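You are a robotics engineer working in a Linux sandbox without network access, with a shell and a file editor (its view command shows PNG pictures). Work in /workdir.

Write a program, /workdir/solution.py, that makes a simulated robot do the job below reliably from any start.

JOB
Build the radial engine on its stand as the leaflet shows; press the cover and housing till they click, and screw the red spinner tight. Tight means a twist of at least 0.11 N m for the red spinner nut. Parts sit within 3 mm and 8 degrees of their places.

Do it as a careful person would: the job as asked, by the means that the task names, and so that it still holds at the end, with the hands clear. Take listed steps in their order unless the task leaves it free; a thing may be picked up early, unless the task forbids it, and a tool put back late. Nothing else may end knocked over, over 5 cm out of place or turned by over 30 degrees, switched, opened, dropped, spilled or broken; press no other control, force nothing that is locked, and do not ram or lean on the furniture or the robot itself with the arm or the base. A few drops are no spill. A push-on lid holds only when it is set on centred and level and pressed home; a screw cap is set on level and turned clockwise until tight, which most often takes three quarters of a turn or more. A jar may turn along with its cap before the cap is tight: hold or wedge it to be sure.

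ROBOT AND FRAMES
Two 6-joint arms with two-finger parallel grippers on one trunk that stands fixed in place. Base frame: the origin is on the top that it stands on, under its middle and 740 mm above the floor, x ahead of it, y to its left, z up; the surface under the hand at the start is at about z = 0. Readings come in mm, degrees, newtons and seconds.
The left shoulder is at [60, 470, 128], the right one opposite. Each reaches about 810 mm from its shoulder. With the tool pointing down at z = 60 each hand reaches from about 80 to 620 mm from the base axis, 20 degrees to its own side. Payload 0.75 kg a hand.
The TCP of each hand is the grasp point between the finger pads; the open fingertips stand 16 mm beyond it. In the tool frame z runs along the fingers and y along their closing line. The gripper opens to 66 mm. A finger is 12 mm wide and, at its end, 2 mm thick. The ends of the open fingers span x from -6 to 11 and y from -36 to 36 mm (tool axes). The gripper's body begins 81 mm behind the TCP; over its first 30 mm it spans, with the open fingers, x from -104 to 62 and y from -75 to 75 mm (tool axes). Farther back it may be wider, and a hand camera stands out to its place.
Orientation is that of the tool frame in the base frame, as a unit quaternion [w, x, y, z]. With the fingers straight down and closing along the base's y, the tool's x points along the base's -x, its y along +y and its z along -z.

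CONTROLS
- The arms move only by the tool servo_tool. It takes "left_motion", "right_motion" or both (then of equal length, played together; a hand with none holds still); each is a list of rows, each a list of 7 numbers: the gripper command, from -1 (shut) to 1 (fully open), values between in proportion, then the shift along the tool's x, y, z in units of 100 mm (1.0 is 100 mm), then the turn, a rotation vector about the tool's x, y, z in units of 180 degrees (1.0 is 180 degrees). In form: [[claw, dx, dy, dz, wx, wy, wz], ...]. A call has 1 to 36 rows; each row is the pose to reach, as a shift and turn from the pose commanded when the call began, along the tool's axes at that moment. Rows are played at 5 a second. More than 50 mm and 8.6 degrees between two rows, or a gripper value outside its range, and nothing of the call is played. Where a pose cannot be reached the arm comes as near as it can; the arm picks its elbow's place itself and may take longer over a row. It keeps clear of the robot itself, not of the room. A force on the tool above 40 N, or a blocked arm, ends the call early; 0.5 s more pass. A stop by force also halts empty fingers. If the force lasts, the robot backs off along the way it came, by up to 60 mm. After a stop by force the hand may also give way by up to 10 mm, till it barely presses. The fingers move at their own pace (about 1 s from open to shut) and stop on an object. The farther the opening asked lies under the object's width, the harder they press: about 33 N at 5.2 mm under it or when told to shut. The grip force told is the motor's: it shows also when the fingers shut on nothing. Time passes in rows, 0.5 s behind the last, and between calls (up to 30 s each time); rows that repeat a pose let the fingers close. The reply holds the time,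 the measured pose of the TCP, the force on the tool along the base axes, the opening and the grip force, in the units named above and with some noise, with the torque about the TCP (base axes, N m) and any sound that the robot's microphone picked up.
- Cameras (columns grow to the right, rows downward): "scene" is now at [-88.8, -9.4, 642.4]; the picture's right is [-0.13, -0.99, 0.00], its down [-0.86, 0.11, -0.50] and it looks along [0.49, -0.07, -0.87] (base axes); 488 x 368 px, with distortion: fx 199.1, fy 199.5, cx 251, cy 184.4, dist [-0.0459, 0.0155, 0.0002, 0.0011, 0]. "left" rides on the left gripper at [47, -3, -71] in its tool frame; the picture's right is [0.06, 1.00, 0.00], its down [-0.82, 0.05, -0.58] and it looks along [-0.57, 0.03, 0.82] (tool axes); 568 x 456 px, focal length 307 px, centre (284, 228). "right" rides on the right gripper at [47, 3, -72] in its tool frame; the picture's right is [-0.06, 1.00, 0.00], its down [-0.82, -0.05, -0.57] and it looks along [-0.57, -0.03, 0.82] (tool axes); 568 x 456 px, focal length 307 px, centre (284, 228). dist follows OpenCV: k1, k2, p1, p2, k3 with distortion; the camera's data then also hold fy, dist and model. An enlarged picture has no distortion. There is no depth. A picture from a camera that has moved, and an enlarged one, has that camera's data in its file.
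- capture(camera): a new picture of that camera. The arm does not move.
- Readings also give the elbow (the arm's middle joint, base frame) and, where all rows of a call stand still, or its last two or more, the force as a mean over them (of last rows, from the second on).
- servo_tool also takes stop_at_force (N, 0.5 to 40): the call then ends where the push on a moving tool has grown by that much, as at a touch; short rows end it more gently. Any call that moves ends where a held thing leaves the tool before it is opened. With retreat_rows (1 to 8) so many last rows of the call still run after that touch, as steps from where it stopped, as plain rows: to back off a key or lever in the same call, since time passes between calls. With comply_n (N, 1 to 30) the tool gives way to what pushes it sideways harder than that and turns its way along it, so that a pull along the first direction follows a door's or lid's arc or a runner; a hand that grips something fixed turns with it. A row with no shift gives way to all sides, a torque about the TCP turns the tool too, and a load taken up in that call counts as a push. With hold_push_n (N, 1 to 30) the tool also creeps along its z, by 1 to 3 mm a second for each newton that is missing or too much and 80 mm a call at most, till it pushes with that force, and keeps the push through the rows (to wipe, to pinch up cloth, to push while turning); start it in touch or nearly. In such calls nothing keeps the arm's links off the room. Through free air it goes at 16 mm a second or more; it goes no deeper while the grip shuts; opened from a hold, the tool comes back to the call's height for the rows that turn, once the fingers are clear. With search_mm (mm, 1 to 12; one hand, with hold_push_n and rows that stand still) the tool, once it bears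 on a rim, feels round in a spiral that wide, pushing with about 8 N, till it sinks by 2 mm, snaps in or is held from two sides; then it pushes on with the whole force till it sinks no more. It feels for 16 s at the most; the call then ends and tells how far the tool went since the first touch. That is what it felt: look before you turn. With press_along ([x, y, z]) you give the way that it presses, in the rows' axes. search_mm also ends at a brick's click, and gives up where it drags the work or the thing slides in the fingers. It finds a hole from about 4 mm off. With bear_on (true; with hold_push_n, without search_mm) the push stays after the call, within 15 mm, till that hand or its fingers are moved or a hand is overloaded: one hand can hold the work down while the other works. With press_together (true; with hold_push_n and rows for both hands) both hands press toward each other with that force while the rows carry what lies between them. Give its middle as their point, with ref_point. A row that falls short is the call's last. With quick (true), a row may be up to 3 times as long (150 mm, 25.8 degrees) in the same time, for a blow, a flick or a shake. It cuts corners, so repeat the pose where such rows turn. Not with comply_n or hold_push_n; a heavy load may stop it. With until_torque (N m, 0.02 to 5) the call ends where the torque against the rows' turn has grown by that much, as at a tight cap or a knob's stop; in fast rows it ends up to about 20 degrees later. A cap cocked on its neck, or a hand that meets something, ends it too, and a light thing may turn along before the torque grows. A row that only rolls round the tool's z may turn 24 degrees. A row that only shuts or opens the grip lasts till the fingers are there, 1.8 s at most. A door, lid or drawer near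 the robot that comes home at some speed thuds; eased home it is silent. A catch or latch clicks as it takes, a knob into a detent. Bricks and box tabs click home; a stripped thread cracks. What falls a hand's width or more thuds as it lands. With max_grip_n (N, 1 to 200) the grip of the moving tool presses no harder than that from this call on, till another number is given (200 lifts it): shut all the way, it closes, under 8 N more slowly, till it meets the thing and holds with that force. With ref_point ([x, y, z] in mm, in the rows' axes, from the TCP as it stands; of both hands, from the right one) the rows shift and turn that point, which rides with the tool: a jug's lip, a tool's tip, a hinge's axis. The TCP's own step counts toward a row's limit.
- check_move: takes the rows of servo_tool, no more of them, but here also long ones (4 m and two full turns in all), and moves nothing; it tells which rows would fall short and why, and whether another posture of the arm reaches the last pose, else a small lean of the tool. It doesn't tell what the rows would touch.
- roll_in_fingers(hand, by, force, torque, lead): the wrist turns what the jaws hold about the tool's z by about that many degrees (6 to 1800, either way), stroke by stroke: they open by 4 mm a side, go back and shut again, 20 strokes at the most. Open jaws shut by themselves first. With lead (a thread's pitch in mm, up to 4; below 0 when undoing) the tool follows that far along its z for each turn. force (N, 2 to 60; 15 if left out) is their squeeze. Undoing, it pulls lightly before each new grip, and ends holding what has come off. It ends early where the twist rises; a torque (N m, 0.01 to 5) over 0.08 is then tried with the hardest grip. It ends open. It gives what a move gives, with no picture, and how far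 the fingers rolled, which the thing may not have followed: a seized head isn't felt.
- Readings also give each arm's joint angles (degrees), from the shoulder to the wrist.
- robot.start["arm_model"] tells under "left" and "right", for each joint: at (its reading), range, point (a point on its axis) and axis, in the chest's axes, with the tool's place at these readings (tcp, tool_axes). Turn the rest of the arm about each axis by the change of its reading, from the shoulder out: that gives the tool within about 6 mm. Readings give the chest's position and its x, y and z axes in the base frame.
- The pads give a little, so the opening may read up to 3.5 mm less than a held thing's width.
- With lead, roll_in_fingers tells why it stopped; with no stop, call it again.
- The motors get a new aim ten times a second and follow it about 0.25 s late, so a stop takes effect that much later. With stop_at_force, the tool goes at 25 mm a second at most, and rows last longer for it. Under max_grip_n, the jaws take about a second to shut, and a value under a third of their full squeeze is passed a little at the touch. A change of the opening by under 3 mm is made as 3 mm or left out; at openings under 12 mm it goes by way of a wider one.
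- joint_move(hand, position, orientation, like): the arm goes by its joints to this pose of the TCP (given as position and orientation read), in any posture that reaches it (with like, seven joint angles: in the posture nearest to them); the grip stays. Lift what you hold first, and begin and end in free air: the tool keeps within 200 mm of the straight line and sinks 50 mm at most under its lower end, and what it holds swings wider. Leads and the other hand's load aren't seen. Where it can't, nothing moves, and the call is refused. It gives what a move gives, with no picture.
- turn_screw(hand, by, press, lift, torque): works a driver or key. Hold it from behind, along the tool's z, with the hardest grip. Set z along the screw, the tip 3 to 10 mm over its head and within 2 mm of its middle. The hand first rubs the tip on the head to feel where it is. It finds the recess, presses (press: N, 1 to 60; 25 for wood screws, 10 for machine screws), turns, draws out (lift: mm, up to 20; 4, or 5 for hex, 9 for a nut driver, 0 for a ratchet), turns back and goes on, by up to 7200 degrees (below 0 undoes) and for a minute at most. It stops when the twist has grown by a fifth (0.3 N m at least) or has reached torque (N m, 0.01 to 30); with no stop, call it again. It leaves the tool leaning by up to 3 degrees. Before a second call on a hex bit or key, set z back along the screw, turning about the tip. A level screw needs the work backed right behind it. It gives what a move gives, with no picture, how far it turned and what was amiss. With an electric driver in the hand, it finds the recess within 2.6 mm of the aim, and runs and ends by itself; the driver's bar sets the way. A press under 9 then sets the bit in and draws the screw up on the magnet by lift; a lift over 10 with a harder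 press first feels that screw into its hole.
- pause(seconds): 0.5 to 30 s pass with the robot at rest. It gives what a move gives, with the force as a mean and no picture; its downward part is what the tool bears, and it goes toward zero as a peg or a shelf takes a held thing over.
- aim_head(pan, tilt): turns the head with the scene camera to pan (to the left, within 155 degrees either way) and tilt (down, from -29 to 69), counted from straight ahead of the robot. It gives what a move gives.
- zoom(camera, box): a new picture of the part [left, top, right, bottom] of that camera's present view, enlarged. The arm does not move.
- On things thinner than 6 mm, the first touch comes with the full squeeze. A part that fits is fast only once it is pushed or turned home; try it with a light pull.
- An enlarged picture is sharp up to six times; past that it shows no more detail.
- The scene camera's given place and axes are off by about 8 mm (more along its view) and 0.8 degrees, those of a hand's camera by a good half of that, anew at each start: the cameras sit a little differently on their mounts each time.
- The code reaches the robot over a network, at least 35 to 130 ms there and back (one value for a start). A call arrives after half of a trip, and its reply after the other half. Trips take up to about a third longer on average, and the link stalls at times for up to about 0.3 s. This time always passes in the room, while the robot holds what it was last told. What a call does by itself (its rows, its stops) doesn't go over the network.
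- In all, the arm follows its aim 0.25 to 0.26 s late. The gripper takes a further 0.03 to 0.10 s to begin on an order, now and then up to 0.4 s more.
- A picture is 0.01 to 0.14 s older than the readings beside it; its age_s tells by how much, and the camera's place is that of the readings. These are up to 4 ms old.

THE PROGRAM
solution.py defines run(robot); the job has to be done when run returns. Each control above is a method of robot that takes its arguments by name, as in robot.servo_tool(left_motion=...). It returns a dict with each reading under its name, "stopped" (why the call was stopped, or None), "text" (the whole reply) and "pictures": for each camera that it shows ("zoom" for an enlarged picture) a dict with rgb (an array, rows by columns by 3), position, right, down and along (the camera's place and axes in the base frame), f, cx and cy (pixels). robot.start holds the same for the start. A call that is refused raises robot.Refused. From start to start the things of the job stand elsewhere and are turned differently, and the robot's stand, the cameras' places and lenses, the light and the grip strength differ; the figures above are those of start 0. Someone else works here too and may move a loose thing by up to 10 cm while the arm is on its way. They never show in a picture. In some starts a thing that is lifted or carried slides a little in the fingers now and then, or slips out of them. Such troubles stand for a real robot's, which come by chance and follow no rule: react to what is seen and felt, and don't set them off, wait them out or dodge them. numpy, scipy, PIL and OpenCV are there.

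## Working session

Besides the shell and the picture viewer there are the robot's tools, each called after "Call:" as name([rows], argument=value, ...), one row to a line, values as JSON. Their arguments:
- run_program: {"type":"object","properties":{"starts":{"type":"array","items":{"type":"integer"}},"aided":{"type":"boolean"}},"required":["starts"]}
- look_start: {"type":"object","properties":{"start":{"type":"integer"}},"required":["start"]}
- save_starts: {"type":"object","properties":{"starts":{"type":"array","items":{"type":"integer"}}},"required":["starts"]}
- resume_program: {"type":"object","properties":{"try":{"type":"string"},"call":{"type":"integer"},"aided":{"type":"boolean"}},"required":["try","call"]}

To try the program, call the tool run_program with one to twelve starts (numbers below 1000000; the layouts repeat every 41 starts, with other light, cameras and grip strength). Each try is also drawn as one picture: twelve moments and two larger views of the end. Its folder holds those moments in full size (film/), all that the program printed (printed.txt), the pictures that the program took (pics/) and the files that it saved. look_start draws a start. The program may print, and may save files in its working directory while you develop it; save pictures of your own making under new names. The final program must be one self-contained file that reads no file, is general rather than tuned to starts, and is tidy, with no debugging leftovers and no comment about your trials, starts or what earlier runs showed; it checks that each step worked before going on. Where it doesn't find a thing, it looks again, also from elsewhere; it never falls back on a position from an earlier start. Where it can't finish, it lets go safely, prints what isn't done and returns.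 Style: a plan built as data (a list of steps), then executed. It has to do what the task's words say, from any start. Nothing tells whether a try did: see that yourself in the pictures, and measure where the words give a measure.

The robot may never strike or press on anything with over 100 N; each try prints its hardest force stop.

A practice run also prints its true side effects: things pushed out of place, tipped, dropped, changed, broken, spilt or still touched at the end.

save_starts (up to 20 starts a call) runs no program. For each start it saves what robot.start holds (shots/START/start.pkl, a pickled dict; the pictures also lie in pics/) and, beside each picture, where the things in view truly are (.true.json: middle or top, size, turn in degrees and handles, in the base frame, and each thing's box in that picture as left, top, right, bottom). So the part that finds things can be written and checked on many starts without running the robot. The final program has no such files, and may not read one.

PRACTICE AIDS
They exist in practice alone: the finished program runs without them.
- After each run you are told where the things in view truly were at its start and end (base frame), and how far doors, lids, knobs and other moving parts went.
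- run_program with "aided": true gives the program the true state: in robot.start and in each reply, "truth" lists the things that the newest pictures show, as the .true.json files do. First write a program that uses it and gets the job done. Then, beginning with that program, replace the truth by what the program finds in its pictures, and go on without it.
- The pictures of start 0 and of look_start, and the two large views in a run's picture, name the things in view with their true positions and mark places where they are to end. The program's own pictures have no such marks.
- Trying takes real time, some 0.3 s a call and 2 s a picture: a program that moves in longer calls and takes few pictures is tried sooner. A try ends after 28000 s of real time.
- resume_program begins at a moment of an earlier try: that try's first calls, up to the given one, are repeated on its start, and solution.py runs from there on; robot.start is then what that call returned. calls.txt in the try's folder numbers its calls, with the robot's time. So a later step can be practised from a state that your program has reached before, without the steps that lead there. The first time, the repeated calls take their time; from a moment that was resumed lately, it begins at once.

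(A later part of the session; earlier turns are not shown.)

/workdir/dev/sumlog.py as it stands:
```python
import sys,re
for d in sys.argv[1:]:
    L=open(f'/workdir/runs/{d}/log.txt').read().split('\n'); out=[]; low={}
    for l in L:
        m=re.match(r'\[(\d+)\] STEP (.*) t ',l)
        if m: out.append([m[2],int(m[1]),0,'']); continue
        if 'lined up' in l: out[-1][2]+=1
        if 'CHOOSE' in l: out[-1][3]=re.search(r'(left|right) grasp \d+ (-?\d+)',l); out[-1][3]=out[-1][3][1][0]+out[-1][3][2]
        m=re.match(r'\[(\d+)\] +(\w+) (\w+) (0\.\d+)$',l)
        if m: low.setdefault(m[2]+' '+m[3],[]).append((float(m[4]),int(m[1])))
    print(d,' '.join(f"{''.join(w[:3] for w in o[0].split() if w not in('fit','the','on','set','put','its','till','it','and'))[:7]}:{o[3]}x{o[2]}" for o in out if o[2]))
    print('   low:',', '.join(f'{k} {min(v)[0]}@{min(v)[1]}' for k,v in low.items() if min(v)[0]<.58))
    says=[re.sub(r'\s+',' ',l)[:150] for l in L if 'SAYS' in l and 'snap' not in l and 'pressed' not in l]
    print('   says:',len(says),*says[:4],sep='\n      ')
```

Call:
run_program(starts=[140,139,169,170,171,174,175,176,177,182,166,167], aided=true)

```text
start 140: the program ran to its end; ended at 959 s after 847 calls; force stops 0; side effects: none; picture: runs/041_start140/film.png
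truly, at the start (base frame, mm): finned cylinder middle [350.0, 464.0, 16.0], turned -87.0 degrees; finned cylinder middle [533.0, 318.0, 15.0], turned 99.0 degrees; finned cylinder middle [451.0, 222.0, 18.0], turned -52.0 degrees; finned cylinder middle [462.0, 453.0, 16.0], turned 119.0 degrees; finned cylinder middle [431.0, 370.0, 18.0], turned -66.0 degrees; finned cylinder middle [362.0, 182.0, 18.0], turned 171.0 degrees; finned cylinder middle [227.0, 454.0, 16.0], turned -97.0 degrees; planet gear middle [356.0, -189.0, 12.0], turned -177.0 degrees; planet gear middle [333.0, -427.0, 7.0], turned 169.0 degrees; planet gear middle [372.0, -413.0, 12.0], turned -148.0 degrees; planet gear middle [316.0, -267.0, 12.0], turned -111.0 degrees; wooden propeller middle [220.0, -37.0, 12.0], turned -85.0 degrees; crankcase cover middle [445.0, -190.0, 18.0], turned -90.0 degrees; blue gear housing middle [425.0, -323.0, 37.0], turned 28.0 degrees; red spinner nut middle [208.0, 240.0, 21.0], turned 168.0 degrees; engine stand middle [372.0, 15.0, 40.0], turned -90.0 degrees
truly, at the end (base frame, mm): finned cylinder middle [356.0, 77.0, 58.0], turned 102.0 degrees; finned cylinder middle [409.0, 64.0, 58.0], turned 51.0 degrees; finned cylinder middle [407.0, -33.0, 58.0], turned -53.0 degrees; finned cylinder middle [313.0, -9.0, 58.0], turned -155.0 degrees; finned cylinder middle [354.0, -44.0, 58.0], turned -105.0 degrees; finned cylinder middle [314.0, 44.0, 58.0], turned 153.0 degrees; wooden propeller middle [369.0, 17.0, 127.0], turned -88.0 degrees; crankcase cover middle [369.0, 16.0, 80.0], turned -3.0 degrees; blue gear housing middle [369.0, 16.0, 110.0], turned 173.0 degrees; red spinner nut middle [369.0, 16.0, 150.0], turned 58.0 degrees;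 grass pack middle [241.0, -655.0, 12.0], turned -91.0 degrees; putty pack middle [309.0, -655.0, 14.0], turned -90.0 degrees; red tray middle [300.0, 665.0, 14.0], turned -90.0 degrees; pigment set middle [171.0, -668.0, 17.0], turned -92.0 degrees; address label middle [330.0, -810.0, 75.0], turned -90.0 degrees; wheel set middle [100.0, -668.0, 15.0], turned -90.0 degrees
[91] Trouble: the cylinder is not in the fingers.
[91] failed: fit cylinder 2
[810] The spinner took 0.13 N m.
[847] The engine is built.
[847] end t 959.1 real 2265

start 139: the program ran to its end; ended at 863 s after 782 calls; force stops 0; side effects: none; picture: runs/041_start139/film.png
truly, at the start (base frame, mm): finned cylinder middle [362.0, 439.0, 18.0], turned -177.0 degrees; finned cylinder middle [493.0, 392.0, 18.0], turned -104.0 degrees; finned cylinder middle [423.0, 177.0, 18.0], turned 8.0 degrees; finned cylinder middle [475.0, 268.0, 18.0], turned 94.0 degrees; finned cylinder middle [322.0, 360.0, 18.0], turned -110.0 degrees; finned cylinder middle [347.0, 151.0, 18.0], turned -126.0 degrees; finned cylinder middle [239.0, 378.0, 18.0], turned -69.0 degrees; planet gear middle [351.0, -202.0, 12.0], turned -12.0 degrees; planet gear middle [313.0, -266.0, 12.0], turned 147.0 degrees; planet gear middle [398.0, -249.0, 12.0], turned -85.0 degrees; wooden propeller middle [186.0, -189.0, 11.0], turned -87.0 degrees; crankcase cover middle [434.0, -145.0, 18.0], turned 19.0 degrees; blue gear housing middle [440.0, -409.0, 37.0], turned 124.0 degrees; red spinner nut middle [116.0, 236.0, 16.0], turned -146.0 degrees; engine stand middle [372.0, 15.0, 40.0], turned -90.0 degrees; cream work board middle [355.0, 15.0, 3.0], turned -90.0 degrees
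truly, at the end (base frame, mm): finned cylinder middle [435.0, 14.0, 58.0], turned -1.0 degrees; finned cylinder middle [411.0, -34.0, 58.0], turned -51.0 degrees; finned cylinder middle [318.0, 43.0, 58.0], turned 154.0 degrees; finned cylinder middle [317.0, -12.0, 58.0], turned -154.0 degrees; finned cylinder middle [412.0, 63.0, 58.0], turned 51.0 degrees; finned cylinder middle [359.0, -46.0, 58.0], turned -103.0 degrees; finned cylinder middle [360.0, 76.0, 58.0], turned 102.0 degrees; wooden propeller middle [374.0, 15.0, 127.0], turned 89.0 degrees; crankcase cover middle [373.0, 15.0, 80.0], turned 87.0 degrees; blue gear housing middle [373.0, 15.0, 110.0], turned 119.0 degrees; red spinner nut middle [373.0, 15.0, 150.0], turned -103.0 degrees; grass pack middle [241.0, -655.0, 12.0], turned -91.0 degrees; putty pack middle [309.0, -655.0, 14.0], turned -90.0 degrees; pigment set middle [171.0, -668.0, 17.0], turned -92.0 degrees; red tray middle [300.0, 665.0, 14.0], turned -90.0 degrees; address label middle [330.0, -810.0, 75.0], turned -90.0 degrees
[759] The spinner took 0.23 N m.
[782] The engine is built.
[782] end t 863.0 real 1560

start 169: the program ran to its end; ended at 978 s after 862 calls; force stops 0; side effects: none; picture: runs/041_start169/film.png
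truly, at the start (base frame, mm): finned cylinder middle [456.0, 349.0, 18.0], turned 71.0 degrees; finned cylinder middle [318.0, 259.0, 18.0], turned -85.0 degrees; finned cylinder middle [483.0, 205.0, 18.0], turned 123.0 degrees; finned cylinder middle [376.0, 274.0, 18.0], turned 112.0 degrees; finned cylinder middle [523.0, 356.0, 17.0], turned -129.0 degrees; finned cylinder middle [415.0, 173.0, 18.0], turned -90.0 degrees; finned cylinder middle [303.0, 415.0, 18.0], turned -24.0 degrees; planet gear middle [379.0, 141.0, 12.0], turned 167.0 degrees; planet gear middle [402.0, -404.0, 12.0], turned -151.0 degrees; planet gear middle [326.0, -255.0, 12.0], turned -136.0 degrees; wooden propeller middle [242.0, -64.0, 12.0], turned -85.0 degrees; crankcase cover middle [367.0, -157.0, 18.0], turned -47.0 degrees; blue gear housing middle [481.0, -401.0, 37.0], turned 163.0 degrees; red spinner nut middle [132.0, 72.0, 16.0], turned -69.0 degrees; engine stand middle [372.0, 15.0, 40.0], turned -90.0 degrees; cream work board middle [355.0, 15.0, 3.0], turned -90.0 degrees
truly, at the end (base frame, mm): finned cylinder middle [358.0, -45.0, 58.0], turned -103.0 degrees; finned cylinder middle [316.0, -11.0, 58.0], turned -155.0 degrees; finned cylinder middle [434.0, 15.0, 58.0], turned -1.0 degrees; finned cylinder middle [411.0, 64.0, 58.0], turned 51.0 degrees; finned cylinder middle [317.0, 43.0, 58.0], turned 154.0 degrees; finned cylinder middle [410.0, -33.0, 58.0], turned -52.0 degrees; finned cylinder middle [359.0, 76.0, 58.0], turned 102.0 degrees; wooden propeller middle [371.0, 15.0, 127.0], turned 87.0 degrees; crankcase cover middle [372.0, 15.0, 80.0], turned 87.0 degrees; blue gear housing middle [372.0, 15.0, 110.0], turned 120.0 degrees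; red spinner nut middle [372.0, 15.0, 150.0], turned 162.0 degrees; grass pack middle [241.0, -655.0, 12.0], turned -91.0 degrees; putty pack middle [309.0, -655.0, 14.0], turned -90.0 degrees; red tray middle [300.0, 665.0, 14.0], turned -90.0 degrees; pigment set middle [171.0, -668.0, 17.0], turned -92.0 degrees; address label middle [330.0, -810.0, 75.0], turned -90.0 degrees
[55] Trouble: the cylinder is not where it was.
[55] failed: fit cylinder 1
[272] Trouble: the cylinder is not where it was.
[272] failed: fit cylinder 6
[334] Trouble: the cylinder is not where it was.
[334] failed: fit cylinder 7
[837] The spinner took 0.21 N m.
[862] The engine is built.
[862] end t 978.2 real 1657

start 170: the program ran to its end; ended at 1051 s after 959 calls; force stops 0; side effects: none; picture: runs/041_start170/film.png
truly, at the start (base frame, mm): finned cylinder middle [501.0, 333.0, 18.0], turned -122.0 degrees; finned cylinder middle [359.0, 426.0, 18.0], turned -48.0 degrees; finned cylinder middle [463.0, 183.0, 18.0], turned -84.0 degrees; finned cylinder middle [358.0, 298.0, 18.0], turned 119.0 degrees; finned cylinder middle [489.0, 453.0, 16.0], turned 138.0 degrees; finned cylinder middle [394.0, 181.0, 18.0], turned 2.0 degrees; finned cylinder middle [280.0, 429.0, 18.0], turned 101.0 degrees; planet gear middle [485.0, 76.0, 12.0], turned -135.0 degrees; planet gear middle [524.0, -274.0, 10.0], turned -116.0 degrees; planet gear middle [315.0, -301.0, 12.0], turned -63.0 degrees; planet gear middle [464.0, -419.0, 10.0], turned 70.0 degrees; wooden propeller middle [236.0, -181.0, 12.0], turned 21.0 degrees; crankcase cover middle [440.0, -166.0, 18.0], turned 39.0 degrees; blue gear housing middle [412.0, -311.0, 37.0], turned 149.0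 degrees; red spinner nut middle [203.0, 128.0, 21.0], turned 106.0 degrees; engine stand middle [372.0, 15.0, 40.0], turned -90.0 degrees
truly, at the end (base frame, mm): finned cylinder middle [359.0, -45.0, 58.0], turned -102.0 degrees; finned cylinder middle [359.0, 76.0, 58.0], turned 103.0 degrees; finned cylinder middle [317.0, -12.0, 58.0], turned -154.0 degrees; finned cylinder middle [317.0, 42.0, 58.0], turned 154.0 degrees; finned cylinder middle [435.0, 15.0, 58.0], turned 0.0 degrees; finned cylinder middle [411.0, 64.0, 58.0], turned 52.0 degrees; finned cylinder middle [411.0, -33.0, 58.0], turned -52.0 degrees; wooden propeller middle [373.0, 15.0, 127.0], turned -91.0 degrees; crankcase cover middle [373.0, 15.0, 80.0], turned 88.0 degrees; blue gear housing middle [373.0, 15.0, 110.0], turned -171.0 degrees; red spinner nut middle [373.0, 15.0, 150.0], turned -83.0 degrees; putty pack middle [309.0, -655.0, 14.0], turned -90.0 degrees; grass pack middle [241.0, -655.0, 12.0], turned -91.0 degrees; red tray middle [300.0, 665.0, 14.0], turned -90.0 degrees; pigment set middle [171.0, -668.0, 17.0], turned -92.0 degrees; address label middle [330.0, -810.0, 75.0], turned -90.0 degrees
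[502] Trouble: the right arm stopped on its way.
[502] failed: fit gear 1
[922] The spinner took 0.15 N m.
[959] The engine is built.
[959] end t 1050.8 real 1750

start 171: the program ran to its end; ended at 899 s after 809 calls; force stops 0; side effects: none; picture: runs/041_start171/film.png
truly, at the start (base frame, mm): finned cylinder middle [528.0, 323.0, 16.0], turned 54.0 degrees; finned cylinder middle [501.0, 458.0, 16.0], turned -76.0 degrees; finned cylinder middle [469.0, 151.0, 18.0], turned -33.0 degrees; finned cylinder middle [340.0, 453.0, 16.0], turned 143.0 degrees; finned cylinder middle [423.0, 361.0, 18.0], turned -174.0 degrees; finned cylinder middle [385.0, 159.0, 18.0], turned -108.0 degrees; finned cylinder middle [250.0, 144.0, 18.0], turned 150.0 degrees; planet gear middle [504.0, -48.0, 12.0], turned -136.0 degrees; planet gear middle [389.0, -260.0, 12.0], turned 6.0 degrees; planet gear middle [372.0, -344.0, 12.0], turned 52.0 degrees; planet gear middle [351.0, -398.0, 12.0], turned -172.0 degrees; wooden propeller middle [189.0, -264.0, 12.0], turned 127.0 degrees; crankcase cover middle [445.0, -190.0, 18.0], turned -90.0 degrees; blue gear housing middle [528.0, -327.0, 36.0], turned -117.0 degrees; red spinner nut middle [226.0, 263.0, 21.0], turned -26.0 degrees; engine stand middle [372.0, 15.0, 40.0], turned -90.0 degrees
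truly, at the end (base frame, mm): finned cylinder middle [357.0, -45.0, 58.0], turned -103.0 degrees; finned cylinder middle [316.0, 42.0, 58.0], turned 154.0 degrees; finned cylinder middle [410.0, -33.0, 58.0], turned -52.0 degrees; finned cylinder middle [434.0, 15.0, 58.0], turned -1.0 degrees; finned cylinder middle [410.0, 63.0, 58.0], turned 51.0 degrees; finned cylinder middle [358.0, 75.0, 58.0], turned 103.0 degrees; finned cylinder middle [316.0, -11.0, 58.0], turned -155.0 degrees; wooden propeller middle [372.0, 15.0, 127.0], turned 89.0 degrees; crankcase cover middle [371.0, 15.0, 80.0], turned -3.0 degrees; blue gear housing middle [371.0, 15.0, 110.0], turned -169.0 degrees; red spinner nut middle [371.0, 15.0, 150.0], turned 99.0 degrees; grass pack middle [241.0, -655.0, 12.0], turned -91.0 degrees; putty pack middle [309.0, -655.0, 14.0], turned -90.0 degrees; red tray middle [300.0, 665.0, 14.0], turned -90.0 degrees; pigment set middle [171.0, -668.0, 17.0], turned -92.0 degrees; address label middle [330.0, -810.0, 75.0], turned -90.0 degrees
[770] The spinner took 0.17 N m.
[809] The engine is built.
[809] end t 899.0 real 1550

start 174: the program ran to its end; ended at 1108 s after 1073 calls; force stops 1, the hardest at 40 N; side effects: none; picture: runs/041_start174/film.png
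truly, at the start (base frame, mm): finned cylinder middle [465.0, 292.0, 18.0], turned 180.0 degrees; finned cylinder middle [504.0, 421.0, 18.0], turned -43.0 degrees; finned cylinder middle [496.0, 206.0, 18.0], turned 93.0 degrees; finned cylinder middle [428.0, 383.0, 18.0], turned 139.0 degrees; finned cylinder middle [326.0, 243.0, 18.0], turned -115.0 degrees; finned cylinder middle [402.0, 180.0, 18.0], turned 74.0 degrees; finned cylinder middle [199.0, 148.0, 18.0], turned -151.0 degrees; planet gear middle [460.0, -109.0, 12.0], turned 86.0 degrees; planet gear middle [312.0, -402.0, 12.0], turned 112.0 degrees; planet gear middle [452.0, -401.0, 12.0], turned 127.0 degrees; wooden propeller middle [227.0, -374.0, 12.0], turned -107.0 degrees; crankcase cover middle [445.0, -190.0, 18.0], turned -90.0 degrees; blue gear housing middle [340.0, -239.0, 37.0], turned 86.0 degrees; red spinner nut middle [225.0, 383.0, 21.0], turned 86.0 degrees; engine stand middle [372.0, 15.0, 40.0], turned -90.0 degrees; cream work board middle [355.0, 15.0, 3.0], turned -90.0 degrees
truly, at the end (base frame, mm): finned cylinder middle [442.0, 11.0, 58.0], turned 7.0 degrees; finned cylinder middle [360.0, 62.0, 58.0], turned 109.0 degrees; finned cylinder middle [424.0, -40.0, 58.0], turned -45.0 degrees; finned cylinder middle [413.0, 56.0, 58.0], turned 58.0 degrees; finned cylinder middle [322.0, 24.0, 58.0], turned 162.0 degrees; finned cylinder middle [328.0, -29.0, 58.0], turned -148.0 degrees; finned cylinder middle [373.0, -58.0, 58.0], turned -97.0 degrees; wooden propeller middle [232.0, 111.0, 26.0], turned 87.0 degrees; crankcase cover middle [282.0, 111.0, 47.0], turned 85.0 degrees; blue gear housing middle [253.0, 111.0, 35.0], turned -61.0 degrees; red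 spinner nut middle [211.0, 112.0, 18.0], turned 97.0 degrees; grass pack middle [241.0, -655.0, 12.0], turned -91.0 degrees; putty pack middle [309.0, -655.0, 14.0], turned -90.0 degrees; cream work board middle [356.0, 15.0, 3.0], turned -90.0 degrees; engine stand middle [383.0, 4.0, 40.0], turned -84.0 degrees; pigment set middle [171.0, -668.0, 17.0], turned -92.0 degrees
[52] Trouble: the cylinder is not where it was.
[52] failed: fit cylinder 1
[341] Trouble: the cylinder has turned in the fingers.
[341] failed: fit cylinder 6
[351] put down cylinder [ 240.05 -118.57    5.      0.      0.    -40.25]
[419] Trouble: the cylinder has turned in the fingers.
[419] failed: fit cylinder 7
[429] put down cylinder [241.01 113.82   5.     0.     0.    19.81]
[745] Trouble: the gear does not find its way in.
[745] failed: fit gear 4
[756] put down gear [239.33 108.91   5.     0.     0.    40.66]
[935] Trouble: the spinner has turned in the fingers.
[935] failed: start the spinner on its thread
[949] put down spinner [240.74 113.35   5.     0.     0.     0.24]
[967] Trouble: the spinner is not where it was.
[967] failed: start the spinner on its thread
[986] Trouble: the stand cannot be made out.
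[986] failed: recover
[986] Trouble: no loose spinner is in sight.
[986] failed: start the spinner on its thread
[1004] Trouble: the spinner is not where it was.
[1004] failed: start the spinner on its thread
[1029] Trouble: the spinner is not where it was.
[1029] failed: start the spinner on its thread
[1054] Trouble: the spinner is not where it was.
[1054] failed: start the spinner on its thread
[1073] Not done: start the spinner on its thread; screw the spinner tight; make sure that both catches still hold; set the propeller straight; take the hands away
[1073] end t 1108.3 real 1660

start 175: the program ran to its end; ended at 812 s after 717 calls; force stops 0; side effects: none; picture: runs/041_start175/film.png
truly, at the start (base frame, mm): finned cylinder middle [517.0, 438.0, 17.0], turned -90.0 degrees; finned cylinder middle [312.0, 269.0, 18.0], turned 54.0 degrees; finned cylinder middle [327.0, 189.0, 18.0], turned -107.0 degrees; finned cylinder middle [462.0, 297.0, 18.0], turned -39.0 degrees; finned cylinder middle [454.0, 423.0, 18.0], turned 111.0 degrees; finned cylinder middle [395.0, 199.0, 18.0], turned -169.0 degrees; finned cylinder middle [236.0, 237.0, 18.0], turned 135.0 degrees; planet gear middle [326.0, -160.0, 12.0], turned -46.0 degrees; planet gear middle [519.0, -341.0, 12.0], turned 62.0 degrees; planet gear middle [339.0, -404.0, 12.0], turned 43.0 degrees; planet gear middle [532.0, -301.0, 7.0], turned -71.0 degrees; wooden propeller middle [180.0, -21.0, 10.0], turned -67.0 degrees; crankcase cover middle [439.0, -210.0, 18.0], turned 22.0 degrees; blue gear housing middle [429.0, -422.0, 36.0], turned -9.0 degrees; red spinner nut middle [236.0, 457.0, 18.0], turned -75.0 degrees; engine stand middle [372.0, 15.0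, 40.0], turned -90.0 degrees
truly, at the end (base frame, mm): finned cylinder middle [317.0, -10.0, 58.0], turned -155.0 degrees; finned cylinder middle [317.0, 44.0, 58.0], turned 154.0 degrees; finned cylinder middle [412.0, 65.0, 58.0], turned 51.0 degrees; finned cylinder middle [359.0, 77.0, 58.0], turned 102.0 degrees; finned cylinder middle [411.0, -32.0, 58.0], turned -52.0 degrees; finned cylinder middle [358.0, -44.0, 58.0], turned -103.0 degrees; wooden propeller middle [373.0, 17.0, 127.0], turned -89.0 degrees; crankcase cover middle [373.0, 17.0, 80.0], turned 87.0 degrees; blue gear housing middle [373.0, 17.0, 110.0], turned -68.0 degrees; red spinner nut middle [373.0, 17.0, 150.0], turned 148.0 degrees; grass pack middle [241.0, -655.0, 12.0], turned -91.0 degrees; putty pack middle [309.0, -655.0, 14.0], turned -90.0 degrees; red tray middle [300.0, 665.0, 14.0], turned -90.0 degrees; pigment set middle [171.0, -668.0, 17.0], turned -92.0 degrees; address label middle [330.0, -810.0, 75.0], turned -90.0 degrees; wheel set middle [100.0, -668.0, 15.0], turned -90.0 degrees
[678] The spinner took 0.21 N m.
[717] The engine is built.
[717] end t 812.1 real 1364

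start 176: the program ran to its end; ended at 829 s after 774 calls; force stops 0; side effects: none; picture: runs/041_start176/film.png
truly, at the start (base frame, mm): finned cylinder middle [442.0, 267.0, 18.0], turned -16.0 degrees; finned cylinder middle [504.0, 378.0, 18.0], turned -173.0 degrees; finned cylinder middle [457.0, 159.0, 18.0], turned -60.0 degrees; finned cylinder middle [324.0, 457.0, 13.0], turned 2.0 degrees; finned cylinder middle [404.0, 331.0, 18.0], turned 18.0 degrees; finned cylinder middle [330.0, 212.0, 18.0], turned -136.0 degrees; finned cylinder middle [243.0, 91.0, 18.0], turned -103.0 degrees; planet gear middle [317.0, -118.0, 12.0], turned 44.0 degrees; planet gear middle [360.0, -378.0, 12.0], turned 38.0 degrees; planet gear middle [415.0, -422.0, 9.0], turned 69.0 degrees; planet gear middle [417.0, -382.0, 12.0], turned -83.0 degrees; wooden propeller middle [197.0, -255.0, 12.0], turned -116.0 degrees; crankcase cover middle [463.0, -149.0, 18.0], turned 78.0 degrees; blue gear housing middle [429.0, -272.0, 37.0], turned -104.0 degrees; red spinner nut middle [230.0, -59.0, 21.0], turned 25.0 degrees; engine stand middle [372.0, 15.0, 40.0], turned -90.0 degrees
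truly, at the end (base frame, mm): finned cylinder middle [317.0, 44.0, 58.0], turned 154.0 degrees; finned cylinder middle [412.0, 65.0, 58.0], turned 51.0 degrees; finned cylinder middle [359.0, -44.0, 58.0], turned -103.0 degrees; finned cylinder middle [360.0, 77.0, 58.0], turned 102.0 degrees; finned cylinder middle [317.0, -10.0, 58.0], turned -155.0 degrees; finned cylinder middle [411.0, -32.0, 58.0], turned -52.0 degrees; finned cylinder middle [435.0, 16.0, 58.0], turned -1.0 degrees; wooden propeller middle [372.0, 16.0, 127.0], turned 87.0 degrees; crankcase cover middle [373.0, 16.0, 80.0], turned 177.0 degrees; blue gear housing middle [373.0, 16.0, 110.0], turned -136.0 degrees; red spinner nut middle [373.0, 16.0, 150.0], turned 152.0 degrees; grass pack middle [241.0, -655.0, 12.0], turned -91.0 degrees; putty pack middle [309.0, -655.0, 14.0], turned -90.0 degrees; pigment set middle [171.0, -668.0, 17.0], turned -92.0 degrees; red tray middle [300.0, 665.0, 14.0], turned -90.0 degrees; address label middle [330.0, -810.0, 75.0], turned -90.0 degrees
[737] The spinner took 0.14 N m.
[774] The engine is built.
[774] end t 829.4 real 1528

start 177: the program ran to its end; ended at 969 s after 817 calls; force stops 0; side effects: none; picture: runs/041_start177/film.png
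truly, at the start (base frame, mm): finned cylinder middle [447.0, 347.0, 18.0], turned -93.0 degrees; finned cylinder middle [507.0, 321.0, 18.0], turned 82.0 degrees; finned cylinder middle [365.0, -128.0, 18.0], turned -102.0 degrees; finned cylinder middle [387.0, 454.0, 15.0], turned 0.0 degrees; finned cylinder middle [327.0, 300.0, 18.0], turned -26.0 degrees; finned cylinder middle [383.0, 159.0, 18.0], turned 65.0 degrees; finned cylinder middle [277.0, 417.0, 18.0], turned -146.0 degrees; planet gear middle [493.0, -31.0, 12.0], turned 63.0 degrees; planet gear middle [314.0, -201.0, 12.0], turned 8.0 degrees; planet gear middle [462.0, -350.0, 12.0], turned -4.0 degrees; wooden propeller middle [181.0, -259.0, 10.0], turned 84.0 degrees; crankcase cover middle [445.0, -190.0, 18.0], turned -90.0 degrees; blue gear housing middle [377.0, -428.0, 35.0], turned 18.0 degrees; red spinner nut middle [230.0, -89.0, 21.0], turned -76.0 degrees; engine stand middle [372.0, 15.0, 40.0], turned -90.0 degrees; cream work board middle [355.0, 15.0, 3.0], turned -90.0 degrees
truly, at the end (base frame, mm): finned cylinder middle [411.0, -33.0, 58.0], turned -52.0 degrees; finned cylinder middle [358.0, -45.0, 58.0], turned -102.0 degrees; finned cylinder middle [316.0, 43.0, 58.0], turned 154.0 degrees; finned cylinder middle [358.0, 76.0, 58.0], turned 103.0 degrees; finned cylinder middle [316.0, -11.0, 58.0], turned -155.0 degrees; finned cylinder middle [411.0, 64.0, 58.0], turned 51.0 degrees; wooden propeller middle [371.0, 16.0, 127.0], turned -88.0 degrees; crankcase cover middle [372.0, 16.0, 80.0], turned -2.0 degrees; blue gear housing middle [372.0, 16.0, 110.0], turned 7.0 degrees; red spinner nut middle [372.0, 16.0, 150.0], turned 58.0 degrees; grass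 pack middle [241.0, -655.0, 12.0], turned -91.0 degrees; putty pack middle [309.0, -655.0, 14.0], turned -90.0 degrees; red tray middle [300.0, 665.0, 14.0], turned -90.0 degrees; pigment set middle [171.0, -668.0, 17.0], turned -92.0 degrees; address label middle [330.0, -810.0, 75.0], turned -90.0 degrees; wheel set middle [100.0, -668.0, 15.0], turned -90.0 degrees
[631] put down spinner [254.86   9.95   5.     0.     0.    -0.26]
[776] The spinner took 0.20 N m.
[817] The engine is built.
[817] end t 968.5 real 1580

start 182: the program ran to its end; ended at 872 s after 779 calls; force stops 0; side effects: none; picture: runs/041_start182/film.png
truly, at the start (base frame, mm): finned cylinder middle [520.0, 266.0, 17.0], turned -47.0 degrees; finned cylinder middle [512.0, 425.0, 18.0], turned 87.0 degrees; finned cylinder middle [487.0, -11.0, 18.0], turned -79.0 degrees; finned cylinder middle [398.0, 275.0, 18.0], turned -29.0 degrees; finned cylinder middle [443.0, 354.0, 18.0], turned 43.0 degrees; finned cylinder middle [417.0, 209.0, 18.0], turned -14.0 degrees; finned cylinder middle [218.0, 399.0, 18.0], turned 129.0 degrees; planet gear middle [363.0, -98.0, 12.0], turned 86.0 degrees; planet gear middle [371.0, -392.0, 12.0], turned -100.0 degrees; wooden propeller middle [247.0, -334.0, 12.0], turned 71.0 degrees; crankcase cover middle [440.0, -204.0, 18.0], turned 13.0 degrees; blue gear housing middle [445.0, -320.0, 37.0], turned -90.0 degrees; red spinner nut middle [253.0, 14.0, 21.0], turned 19.0 degrees; engine stand middle [372.0, 15.0, 40.0], turned -90.0 degrees; cream work board middle [355.0, 15.0, 3.0], turned -90.0 degrees; radial engine leaflet middle [630.0, 15.0, 133.0], turned -90.0 degrees
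truly, at the end (base frame, mm): finned cylinder middle [360.0, -38.0, 58.0], turned -99.0 degrees; finned cylinder middle [412.0, -23.0, 58.0], turned -49.0 degrees; finned cylinder middle [432.0, 27.0, 58.0], turned 4.0 degrees; finned cylinder middle [352.0, 82.0, 58.0], turned 108.0 degrees; finned cylinder middle [317.0, -8.0, 58.0], turned -150.0 degrees; finned cylinder middle [313.0, 46.0, 58.0], turned 158.0 degrees; finned cylinder middle [406.0, 74.0, 58.0], turned 54.0 degrees; wooden propeller middle [371.0, 22.0, 127.0], turned -86.0 degrees; crankcase cover middle [370.0, 23.0, 80.0], turned 92.0 degrees; blue gear housing middle [370.0, 23.0, 110.0], turned -77.0 degrees; red spinner nut middle [370.0, 23.0, 150.0], turned 140.0 degrees; grass pack middle [241.0, -655.0, 12.0], turned -91.0 degrees; putty pack middle [309.0, -655.0, 14.0], turned -90.0 degrees; pigment set middle [171.0, -668.0, 17.0], turned -92.0 degrees; red tray middle [300.0, 665.0, 14.0], turned -90.0 degrees; address label middle [330.0, -810.0, 75.0], turned -90.0 degrees
[266] put down cylinder [ 253.63  113.29    5.     -0.     -0.   -120.53]
[756] The spinner took 0.15 N m.
[779] The engine is built.
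[779] end t 872.4 real 1504

start 166: the program ran to its end; ended at 838 s after 759 calls; force stops 0; side effects: none; picture: runs/041_start166/film.png
truly, at the start (base frame, mm): finned cylinder middle [517.0, 390.0, 17.0], turned 165.0 degrees; finned cylinder middle [437.0, 355.0, 18.0], turned 93.0 degrees; finned cylinder middle [436.0, 231.0, 18.0], turned -16.0 degrees; finned cylinder middle [471.0, 284.0, 18.0], turned -25.0 degrees; finned cylinder middle [325.0, 306.0, 18.0], turned 59.0 degrees; finned cylinder middle [387.0, 171.0, 18.0], turned -47.0 degrees; finned cylinder middle [245.0, 377.0, 18.0], turned 38.0 degrees; planet gear middle [484.0, -105.0, 12.0], turned -162.0 degrees; planet gear middle [516.0, -236.0, 12.0], turned 149.0 degrees; planet gear middle [350.0, -405.0, 12.0], turned -73.0 degrees; planet gear middle [528.0, -349.0, 9.0], turned 67.0 degrees; wooden propeller middle [212.0, -173.0, 12.0], turned -40.0 degrees; crankcase cover middle [445.0, -190.0, 18.0], turned -90.0 degrees; blue gear housing middle [438.0, -427.0, 35.0], turned 80.0 degrees; red spinner nut middle [194.0, -5.0, 21.0], turned 106.0 degrees; engine stand middle [372.0, 15.0, 40.0], turned -90.0 degrees
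truly, at the end (base frame, mm): finned cylinder middle [317.0, 42.0, 58.0], turned 154.0 degrees; finned cylinder middle [411.0, -34.0, 58.0], turned -52.0 degrees; finned cylinder middle [412.0, 63.0, 58.0], turned 50.0 degrees; finned cylinder middle [434.0, 15.0, 58.0], turned 0.0 degrees; finned cylinder middle [316.0, -12.0, 58.0], turned -154.0 degrees; finned cylinder middle [359.0, -45.0, 58.0], turned -103.0 degrees; finned cylinder middle [359.0, 76.0, 58.0], turned 102.0 degrees; wooden propeller middle [373.0, 15.0, 127.0], turned 88.0 degrees; crankcase cover middle [372.0, 15.0, 80.0], turned -3.0 degrees; blue gear housing middle [372.0, 15.0, 110.0], turned 73.0 degrees; red spinner nut middle [372.0, 15.0, 150.0], turned -172.0 degrees; putty pack middle [309.0, -655.0, 14.0], turned -90.0 degrees; grass pack middle [241.0, -655.0, 12.0], turned -91.0 degrees; red tray middle [300.0, 665.0, 14.0], turned -90.0 degrees; pigment set middle [171.0, -668.0, 17.0], turned -92.0 degrees; address label middle [330.0, -810.0, 75.0], turned -90.0 degrees
[722] The spinner took 0.20 N m.
[759] The engine is built.
[759] end t 837.5 real 1500

start 167: the program ran to its end; ended at 858 s after 752 calls; force stops 0; side effects: none; picture: runs/041_start167/film.png
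truly, at the start (base frame, mm): finned cylinder middle [330.0, 456.0, 16.0], turned -57.0 degrees; finned cylinder middle [462.0, 324.0, 18.0], turned -105.0 degrees; finned cylinder middle [354.0, 238.0, 18.0], turned 157.0 degrees; finned cylinder middle [473.0, 448.0, 17.0], turned 89.0 degrees; finned cylinder middle [528.0, 329.0, 16.0], turned 76.0 degrees; finned cylinder middle [342.0, 149.0, 18.0], turned -123.0 degrees; finned cylinder middle [222.0, 312.0, 18.0], turned 75.0 degrees; planet gear middle [481.0, 54.0, 12.0], turned 84.0 degrees; planet gear middle [525.0, -371.0, 10.0], turned -108.0 degrees; planet gear middle [323.0, -399.0, 12.0], turned 138.0 degrees; planet gear middle [323.0, -243.0, 12.0], turned -125.0 degrees; wooden propeller middle [176.0, -316.0, 7.0], turned -91.0 degrees; crankcase cover middle [420.0, -198.0, 18.0], turned -117.0 degrees; blue gear housing middle [427.0, -344.0, 37.0], turned -101.0 degrees; red spinner nut middle [277.0, 250.0, 21.0], turned -138.0 degrees; engine stand middle [372.0, 15.0, 40.0], turned -90.0 degrees
truly, at the end (base frame, mm): finned cylinder middle [360.0, 79.0, 58.0], turned 103.0 degrees; finned cylinder middle [412.0, -30.0, 58.0], turned -52.0 degrees; finned cylinder middle [318.0, -9.0, 58.0], turned -153.0 degrees; finned cylinder middle [436.0, 18.0, 58.0], turned 0.0 degrees; finned cylinder middle [412.0, 67.0, 58.0], turned 52.0 degrees; finned cylinder middle [318.0, 46.0, 58.0], turned 154.0 degrees; finned cylinder middle [360.0, -42.0, 58.0], turned -103.0 degrees; wooden propeller middle [373.0, 18.0, 127.0], turned 87.0 degrees; crankcase cover middle [374.0, 18.0, 80.0], turned -2.0 degrees; blue gear housing middle [374.0, 18.0, 110.0], turned -107.0 degrees; red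 spinner nut middle [374.0, 18.0, 150.0], turned 14.0 degrees; red tray middle [300.0, 665.0, 14.0], turned -90.0 degrees; grass pack middle [241.0, -655.0, 12.0], turned -91.0 degrees; putty pack middle [309.0, -655.0, 14.0], turned -90.0 degrees; pigment set middle [171.0, -668.0, 17.0], turned -92.0 degrees; address label middle [330.0, -810.0, 75.0], turned -90.0 degrees
[715] The spinner took 0.16 N m.
[752] The engine is built.
[752] end t 857.9 real 1411
```

```bash
cd /workdir && python3 dev/sumlog.py $(ls runs | grep 041) | cut -c1-330; grep -c pop runs/041*/log.txt; awk -F'[][]' '$2>=880 && $2<=990' runs/041_start174/log.txt | grep -v "true " | cut -c1-190
```

```text
041_start139 cyl1:l0x1 cyl2:l0x1 cyl3:l0x1 cyl4:l0x2 cyl5:l18x1 cyl6:l18x1 cyl7:l-18x2 cov:r10x1 gea1:r-10x2 gea2:r-10x1 gea3:r18x1 gea4:r-26x1 hou:r-10x4 pro:r-10x1 staspit:l0x1
   low: see_load cylinder 0.55@204, see_engine stand 0.45@159, see_both stand 0.48@466, see_load spinner 0.57@657
   says:
      1
      [758] servo_tool SAYS ['stopped in row 7 (left hand): the torque grew by the amount asked; the commanded pose is now the measured one']
041_start140 cyl1:l0x1 cyl2:l10x1 cyl3:l10x2 cyl4:l-18x1 cyl5:l10x1 cyl6:l18x2 cyl7:l18x2 cov:r10x1 gea1:r-10x1 gea2:r-10x1 gea3:r18x1 gea4:r18x4 hou:r-10x1 pro:l10x1 staspit:l0x2
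   low: see_engine stand 0.48@166, see_both stand 0.5@475
   says:
      1
      [655] servo_tool SAYS ['heard: pop, pop']
041_start166 cyl1:l0x1 cyl2:l0x1 cyl3:l0x1 cyl4:l10x1 cyl5:l10x2 cyl6:l18x3 cyl7:l0x1 cov:r10x2 gea1:r-10x1 gea2:r-10x2 gea3:r18x1 gea4:r18x1 hou:r-10x1 pro:r-18x1 staspit:l0x1
   low: see_load cylinder 0.5@260, see_engine stand 0.56@202, see_both stand 0.57@202, see_load spinner 0.57@624
   says:
      1
      [703] servo_tool SAYS ['stopped in row 24 (left hand): the torque grew by the amount asked; the commanded pose is now the measured one']
041_start167 cyl1:l0x1 cyl2:l0x1 cyl3:l0x2 cyl4:l-10x1 cyl5:l18x1 cyl6:l18x1 cyl7:l18x1 cov:r10x1 gea1:r-10x1 gea2:r-10x1 gea3:r-18x2 gea4:l0x1 hou:r-10x2 pro:r-18x1 staspit:l0x1
   low: see_engine stand 0.55@649
   says:
      0
041_start169 cyl1:l0x1 cyl2:l0x1 cyl3:l0x2 cyl4:l18x1 cyl5:l18x3 cyl6:l18x1 cyl7:l0x1 cov:r10x1 gea1:r-10x1 gea2:r-10x1 gea3:l0x2 gea4:r18x3 hou:r-10x2 pro:r-18x1 staspit:l0x1
   low: locate cylinder 0.1@55, see_engine stand 0.55@164, see_both stand 0.0@617
   says:
      2
      [794] servo_tool SAYS ['stopped in row 27 (left hand): the torque grew by the amount asked; the commanded pose is now the measured one']
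      [836] servo_tool SAYS ['stopped in row 8 (left hand): the torque grew by the amount asked; the commanded pose is now the measured one']
041_start170 cyl1:l0x1 cyl2:l0x1 cyl3:l0x1 cyl4:l0x1 cyl5:l18x6 cyl6:l18x8 cyl7:l18x3 cov:r10x1 gea1:r-26x2 gea2:r-10x1 gea3:l18x4 gea4:r18x1 hou:r-10x2 pro:r-18x1 staspit:l0x1
   low: see_load cylinder 0.51@202, see_engine stand 0.45@368, see_both stand 0.47@368, see_load spinner 0.56@816
   says:
      2
      [502] servo_tool SAYS ['stopped in row 9 (right hand): the held thing left the tool; the commanded pose is now the measured one']
      [903] servo_tool SAYS ['stopped in row 25 (left hand): the torque grew by the amount asked; the commanded pose is now the measured one']
041_start171 cyl1:l0x1 cyl2:l0x2 cyl3:l0x1 cyl4:l0x2 cyl5:l18x6 cyl6:l18x1 cyl7:l18x2 cov:r10x1 gea1:r-10x1 gea2:r-10x1 gea3:r18x1 gea4:r26x3 hou:r-10x1 pro:r-18x2 staspit:l0x1
   low: see_load cylinder 0.57@207, see_engine stand 0.5@339, see_both stand 0.54@491
   says:
      0
041_start174 cyl1:l0x1 cyl2:l0x1 cyl3:l0x2 cyl4:l-10x1 cyl5:l18x3 cyl6:l18x2 cyl6:r-10x1 cyl7:r18x1 cov:r10x1 gea1:r-10x1 gea2:r-10x1 gea3:r-18x3 gea4:r-18x10 gea4:l10x2 hou:r-10x1 pro:r-18x2 staspit:l0x1
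   low: locate cylinder 0.14@52, see_load cylinder 0.47@340, see_engine stand 0.0@986, locate spinner 0.28@1051, see_load spinner 0.54@934
   says:
      61
      [937] joint_move SAYS ['stops so far: 1, the hardest at 40 N', 'stopped (left hand): the force on the tool passed its limit at 40 N (the readings are 
      [938] servo_tool SAYS ['heard: pop, pop', 'stops so far: 1, the hardest at 40 N']
      [939] joint_move SAYS ['stops so far: 1, the hardest at 40 N']
      [940] joint_move SAYS ['stops so far: 1, the hardest at 40 N']
041_start175 cyl1:l0x1 cyl2:l0x1 cyl3:l0x1 cyl4:l0x1 cyl5:l18x1 cyl6:l18x1 cyl7:l-18x1 cov:r10x1 gea1:r-10x1 gea2:r-10x1 gea3:r18x1 gea4:r-18x1 hou:r-10x1 pro:l-10x1 staspit:l0x1
   low: 
   says:
      2
      [659] servo_tool SAYS ['stopped in row 27 (left hand): the torque grew by the amount asked; the commanded pose is now the measured one']
      [694] servo_tool SAYS ['stopped in row 2 (right hand): the held thing left the tool; the commanded pose is now the measured one']
041_start176 cyl1:l0x1 cyl2:l0x1 cyl3:l0x1 cyl4:l0x1 cyl5:l18x2 cyl6:l18x1 cyl7:l18x5 cov:r10x1 gea1:r-10x1 gea2:r-10x1 gea3:r-18x3 gea4:r-18x1 hou:r-10x1 pro:r-18x1 staspit:l0x1
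   low: see_engine stand 0.49@96, see_both stand 0.54@96
   says:
      0
041_start177 cyl1:l0x1 cyl2:l0x2 cyl3:l0x1 cyl4:r0x1 cyl5:l0x1 cyl6:l18x1 cyl7:l18x2 cov:r10x1 gea1:r-10x1 gea2:r-10x1 gea3:r18x1 gea4:r26x2 hou:r-10x1 pro:r-18x1 staspit:l0x1
   low: see_engine stand 0.51@249
   says:
      0
041_start182 cyl1:l0x1 cyl2:l0x1 cyl3:l0x1 cyl4:l0x1 cyl5:l18x1 cyl6:l-18x1 cyl7:l18x1 cov:r10x1 gea1:r-10x1 gea2:r-10x1 gea3:r-18x1 gea4:r-18x2 hou:r-18x2 pro:r-18x2 staspit:l0x1
   low: see_engine stand 0.53@326, see_both stand 0.0@522
   says:
      2
      [716] servo_tool SAYS ['stopped in row 27 (left hand): the torque grew by the amount asked; the commanded pose is now the measured one']
      [729] servo_tool SAYS ['stopped in row 2 (left hand): the torque grew by the amount asked; the commanded pose is now the measured one']
runs/041_start139/log.txt:0
runs/041_start140/log.txt:1
runs/041_start166/log.txt:0
runs/041_start167/log.txt:0
runs/041_start169/log.txt:0
runs/041_start170/log.txt:0
runs/041_start171/log.txt:0
runs/041_start174/log.txt:1
runs/041_start175/log.txt:0
runs/041_start176/log.txt:0
runs/041_start177/log.txt:0
runs/041_start182/log.txt:0
[880]    home_in [ 0.21 -0.2   0.06 -0.25  0.31 -0.06] [-0.6  0.1  2.3]
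[882]       see_load propeller 0.86
[882]    held [  -0.68    0.11    4.04  -28.42   -0.61 -177.61] 25.0
[882]       see_engine stand 0.79
[882]    both: stand [370.72  21.68  -0.03  -0.09   0.04   0.79] rel [-0.24  0.04 30.95  0.15  0.16 -0.04]
[884]    lined up [ 0.06  0.15  4.58 -0.1   0.42 -0.08]
[885]    sink [8.6] [-0.3  1.   3.8] load z 137.7
[888]       see_load propeller 0.85
[888]    held [  -0.46    0.09    3.65  -28.08   -0.71 -177.66] 25.0
[888]       see_engine stand 0.77
[888]    both: stand [371.    21.96  -0.57   0.12   0.1    0.67] rel [ 0.06  0.46  0.23 -0.28 -0.3  -0.06]
[890]    grip (35.0,) 34.9
[894]       see_engine stand 0.77
[894]       see_seat propeller 0.88
[894]    seat [-0.25  0.5   1.04  0.34  0.6   0.04]
[894] STEP start the spinner on its thread t 914.8 real 1359
[894]   CHOOSE spinner [223.71 388.6    5.     0.     0.    -0.04] seat 0 left grasp 0 0
[899]       locate spinner 0.87
[899]   CHOOSE spinner [224.37 389.39   5.85  -0.12  -0.37   7.08] seat 0 left grasp 0 0
[903]    home_in [ 0.56 -0.06 -0.13  0.01  0.3   0.09] [ 0.2 -1.7  3. ]
[905]    grip (0,) 26.9
[909]       see_load spinner 0.70
[909]    held [ 3.45 -0.37  2.66 -0.1   0.01 -7.3 ] 26.9
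[921]    home_in [ 0.01  0.26  0.58 -0.13 -0.13 -0.2 ] [-1.9  2.8 -0.1]
[923]       see_load spinner 0.58
[923]    held [ 2.42 -0.27  2.03 -0.97  1.4  -6.41] 26.9
[923]       see_engine stand 0.72
[923]    both: stand [370.54  22.71   0.37   0.35  -0.07   0.61] rel [ 0.97  0.8  16.09  0.59 -1.49 -0.58]
[927]    lined up [-0.04 -0.16  7.07  0.55 -1.24  0.03]
[928]    sink [11.1] [ 1.2 -1.4  9.7] load z 141.1
[929]    push (5,) [370.71  20.   142.99] [ 4.1 -7.4 12.7]
[930]    roll (np.float64(298.19498032710567), 10) True -160.0 0.14 141.3
[931]       YAWS {'propeller': (90.0, 127.0), 'cover': (1.0, 80.0), 'housing': (119.0, 110.0), 'nut': (48.0, 155.0)} nut-housing 289.0
[934]       see_load spinner 0.54
[934]    held [ 2.67 -0.04 11.57  1.67 -8.14 -4.21] 26.6
[934]       see_engine stand 0.59
[934]    both: stand [370.28  22.39   0.37  -0.08   0.22   0.57] rel [-0.83 -1.83 -4.79 -4.89  7.57 59.19]
[935] Trouble: the spinner has turned in the fingers.
[935] failed: start the spinner on its thread
[935] STEP recover t 971.1 real 1464
[937]    joint_move SAYS ['stops so far: 1, the hardest at 40 N', 'stopped (left hand): the force on the tool passed its limit at 40 N (the readings are from after the stop); the commanded p
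[938]    servo_tool SAYS ['heard: pop, pop', 'stops so far: 1, the hardest at 40 N']
[939]    joint_move SAYS ['stops so far: 1, the hardest at 40 N']
[940]    joint_move SAYS ['stops so far: 1, the hardest at 40 N']
[941]    joint_move SAYS ['stops so far: 1, the hardest at 40 N']
[942]    joint_move SAYS ['stops so far: 1, the hardest at 40 N']
[943]    joint_move SAYS ['stops so far: 1, the hardest at 40 N']
[944]    joint_move SAYS ['stops so far: 1, the hardest at 40 N']
[944]    home_in [-1.21  0.75 -0.7   0.12 -0.13  0.16] [-4.4  0.8  5.1]
[945]    joint_move SAYS ['stops so far: 1, the hardest at 40 N']
[945]    sink [10.] [-2.3  0.1  2.9] load z 3.3
[946]    joint_move SAYS ['stops so far: 1, the hardest at 40 N']
[947]    servo_tool SAYS ['stops so far: 1, the hardest at 40 N']
[947]    grip (33.4,) 33.3
[948]    joint_move SAYS ['stops so far: 1, the hardest at 40 N']
[949]    joint_move SAYS ['stops so far: 1, the hardest at 40 N']
[949] put down spinner [240.74 113.35   5.     0.     0.     0.24]
[950]    joint_move SAYS ['stops so far: 1, the hardest at 40 N']
[951]    servo_tool SAYS ['stops so far: 1, the hardest at 40 N']
[952]    aim_head SAYS ['stops so far: 1, the hardest at 40 N']
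[961]    found all stand [382.32  11.35   0.     0.     0.     6.81]
[961]        spinner [209. 117.   5.   0.   0.   0.]
[961] STEP start the spinner on its thread t 994.3 real 1542
[961]   CHOOSE spinner [208.7  116.75   5.     0.     0.     0.03] seat 0 left grasp 30 0
[962]    servo_tool SAYS ['stops so far: 1, the hardest at 40 N']
[964]       locate spinner 0.31
[965]    servo_tool SAYS ['stops so far: 1, the hardest at 40 N']
[967]       locate spinner 0.34
[967] Trouble: the spinner is not where it was.
[967] failed: start the spinner on its thread
[967] STEP recover t 1007.5 real 1553
[968]    joint_move SAYS ['stops so far: 1, the hardest at 40 N']
[969]    joint_move SAYS ['stops so far: 1, the hardest at 40 N']
[970]    servo_tool SAYS ['stops so far: 1, the hardest at 40 N']
[970]    grip (56.4,) 56.3
[971]    joint_move SAYS ['stops so far: 1, the hardest at 40 N']
[972]    joint_move SAYS ['stops so far: 1, the hardest at 40 N']
[973]    joint_move SAYS ['stops so far: 1, the hardest at 40 N']
[974]    servo_tool SAYS ['stops so far: 1, the hardest at 40 N']
[975]    aim_head SAYS ['stops so far: 1, the hardest at 40 N']
[984]    found {'spinner': 1} stand [382.22  11.06   0.     0.     0.     6.74]
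[986]       see_engine stand 0.00
[986]       see_engine stand 0.00
[986] Trouble: the stand cannot be made out.
[986] failed: recover
[986] STEP start the spinner on its thread t 1018.6 real 1570
[986] Trouble: no loose spinner is in sight.
[986] failed: start the spinner on its thread
[986] STEP recover t 1018.6 real 1570
[987]    aim_head SAYS ['stops so far: 1, the hardest at 40 N']
```

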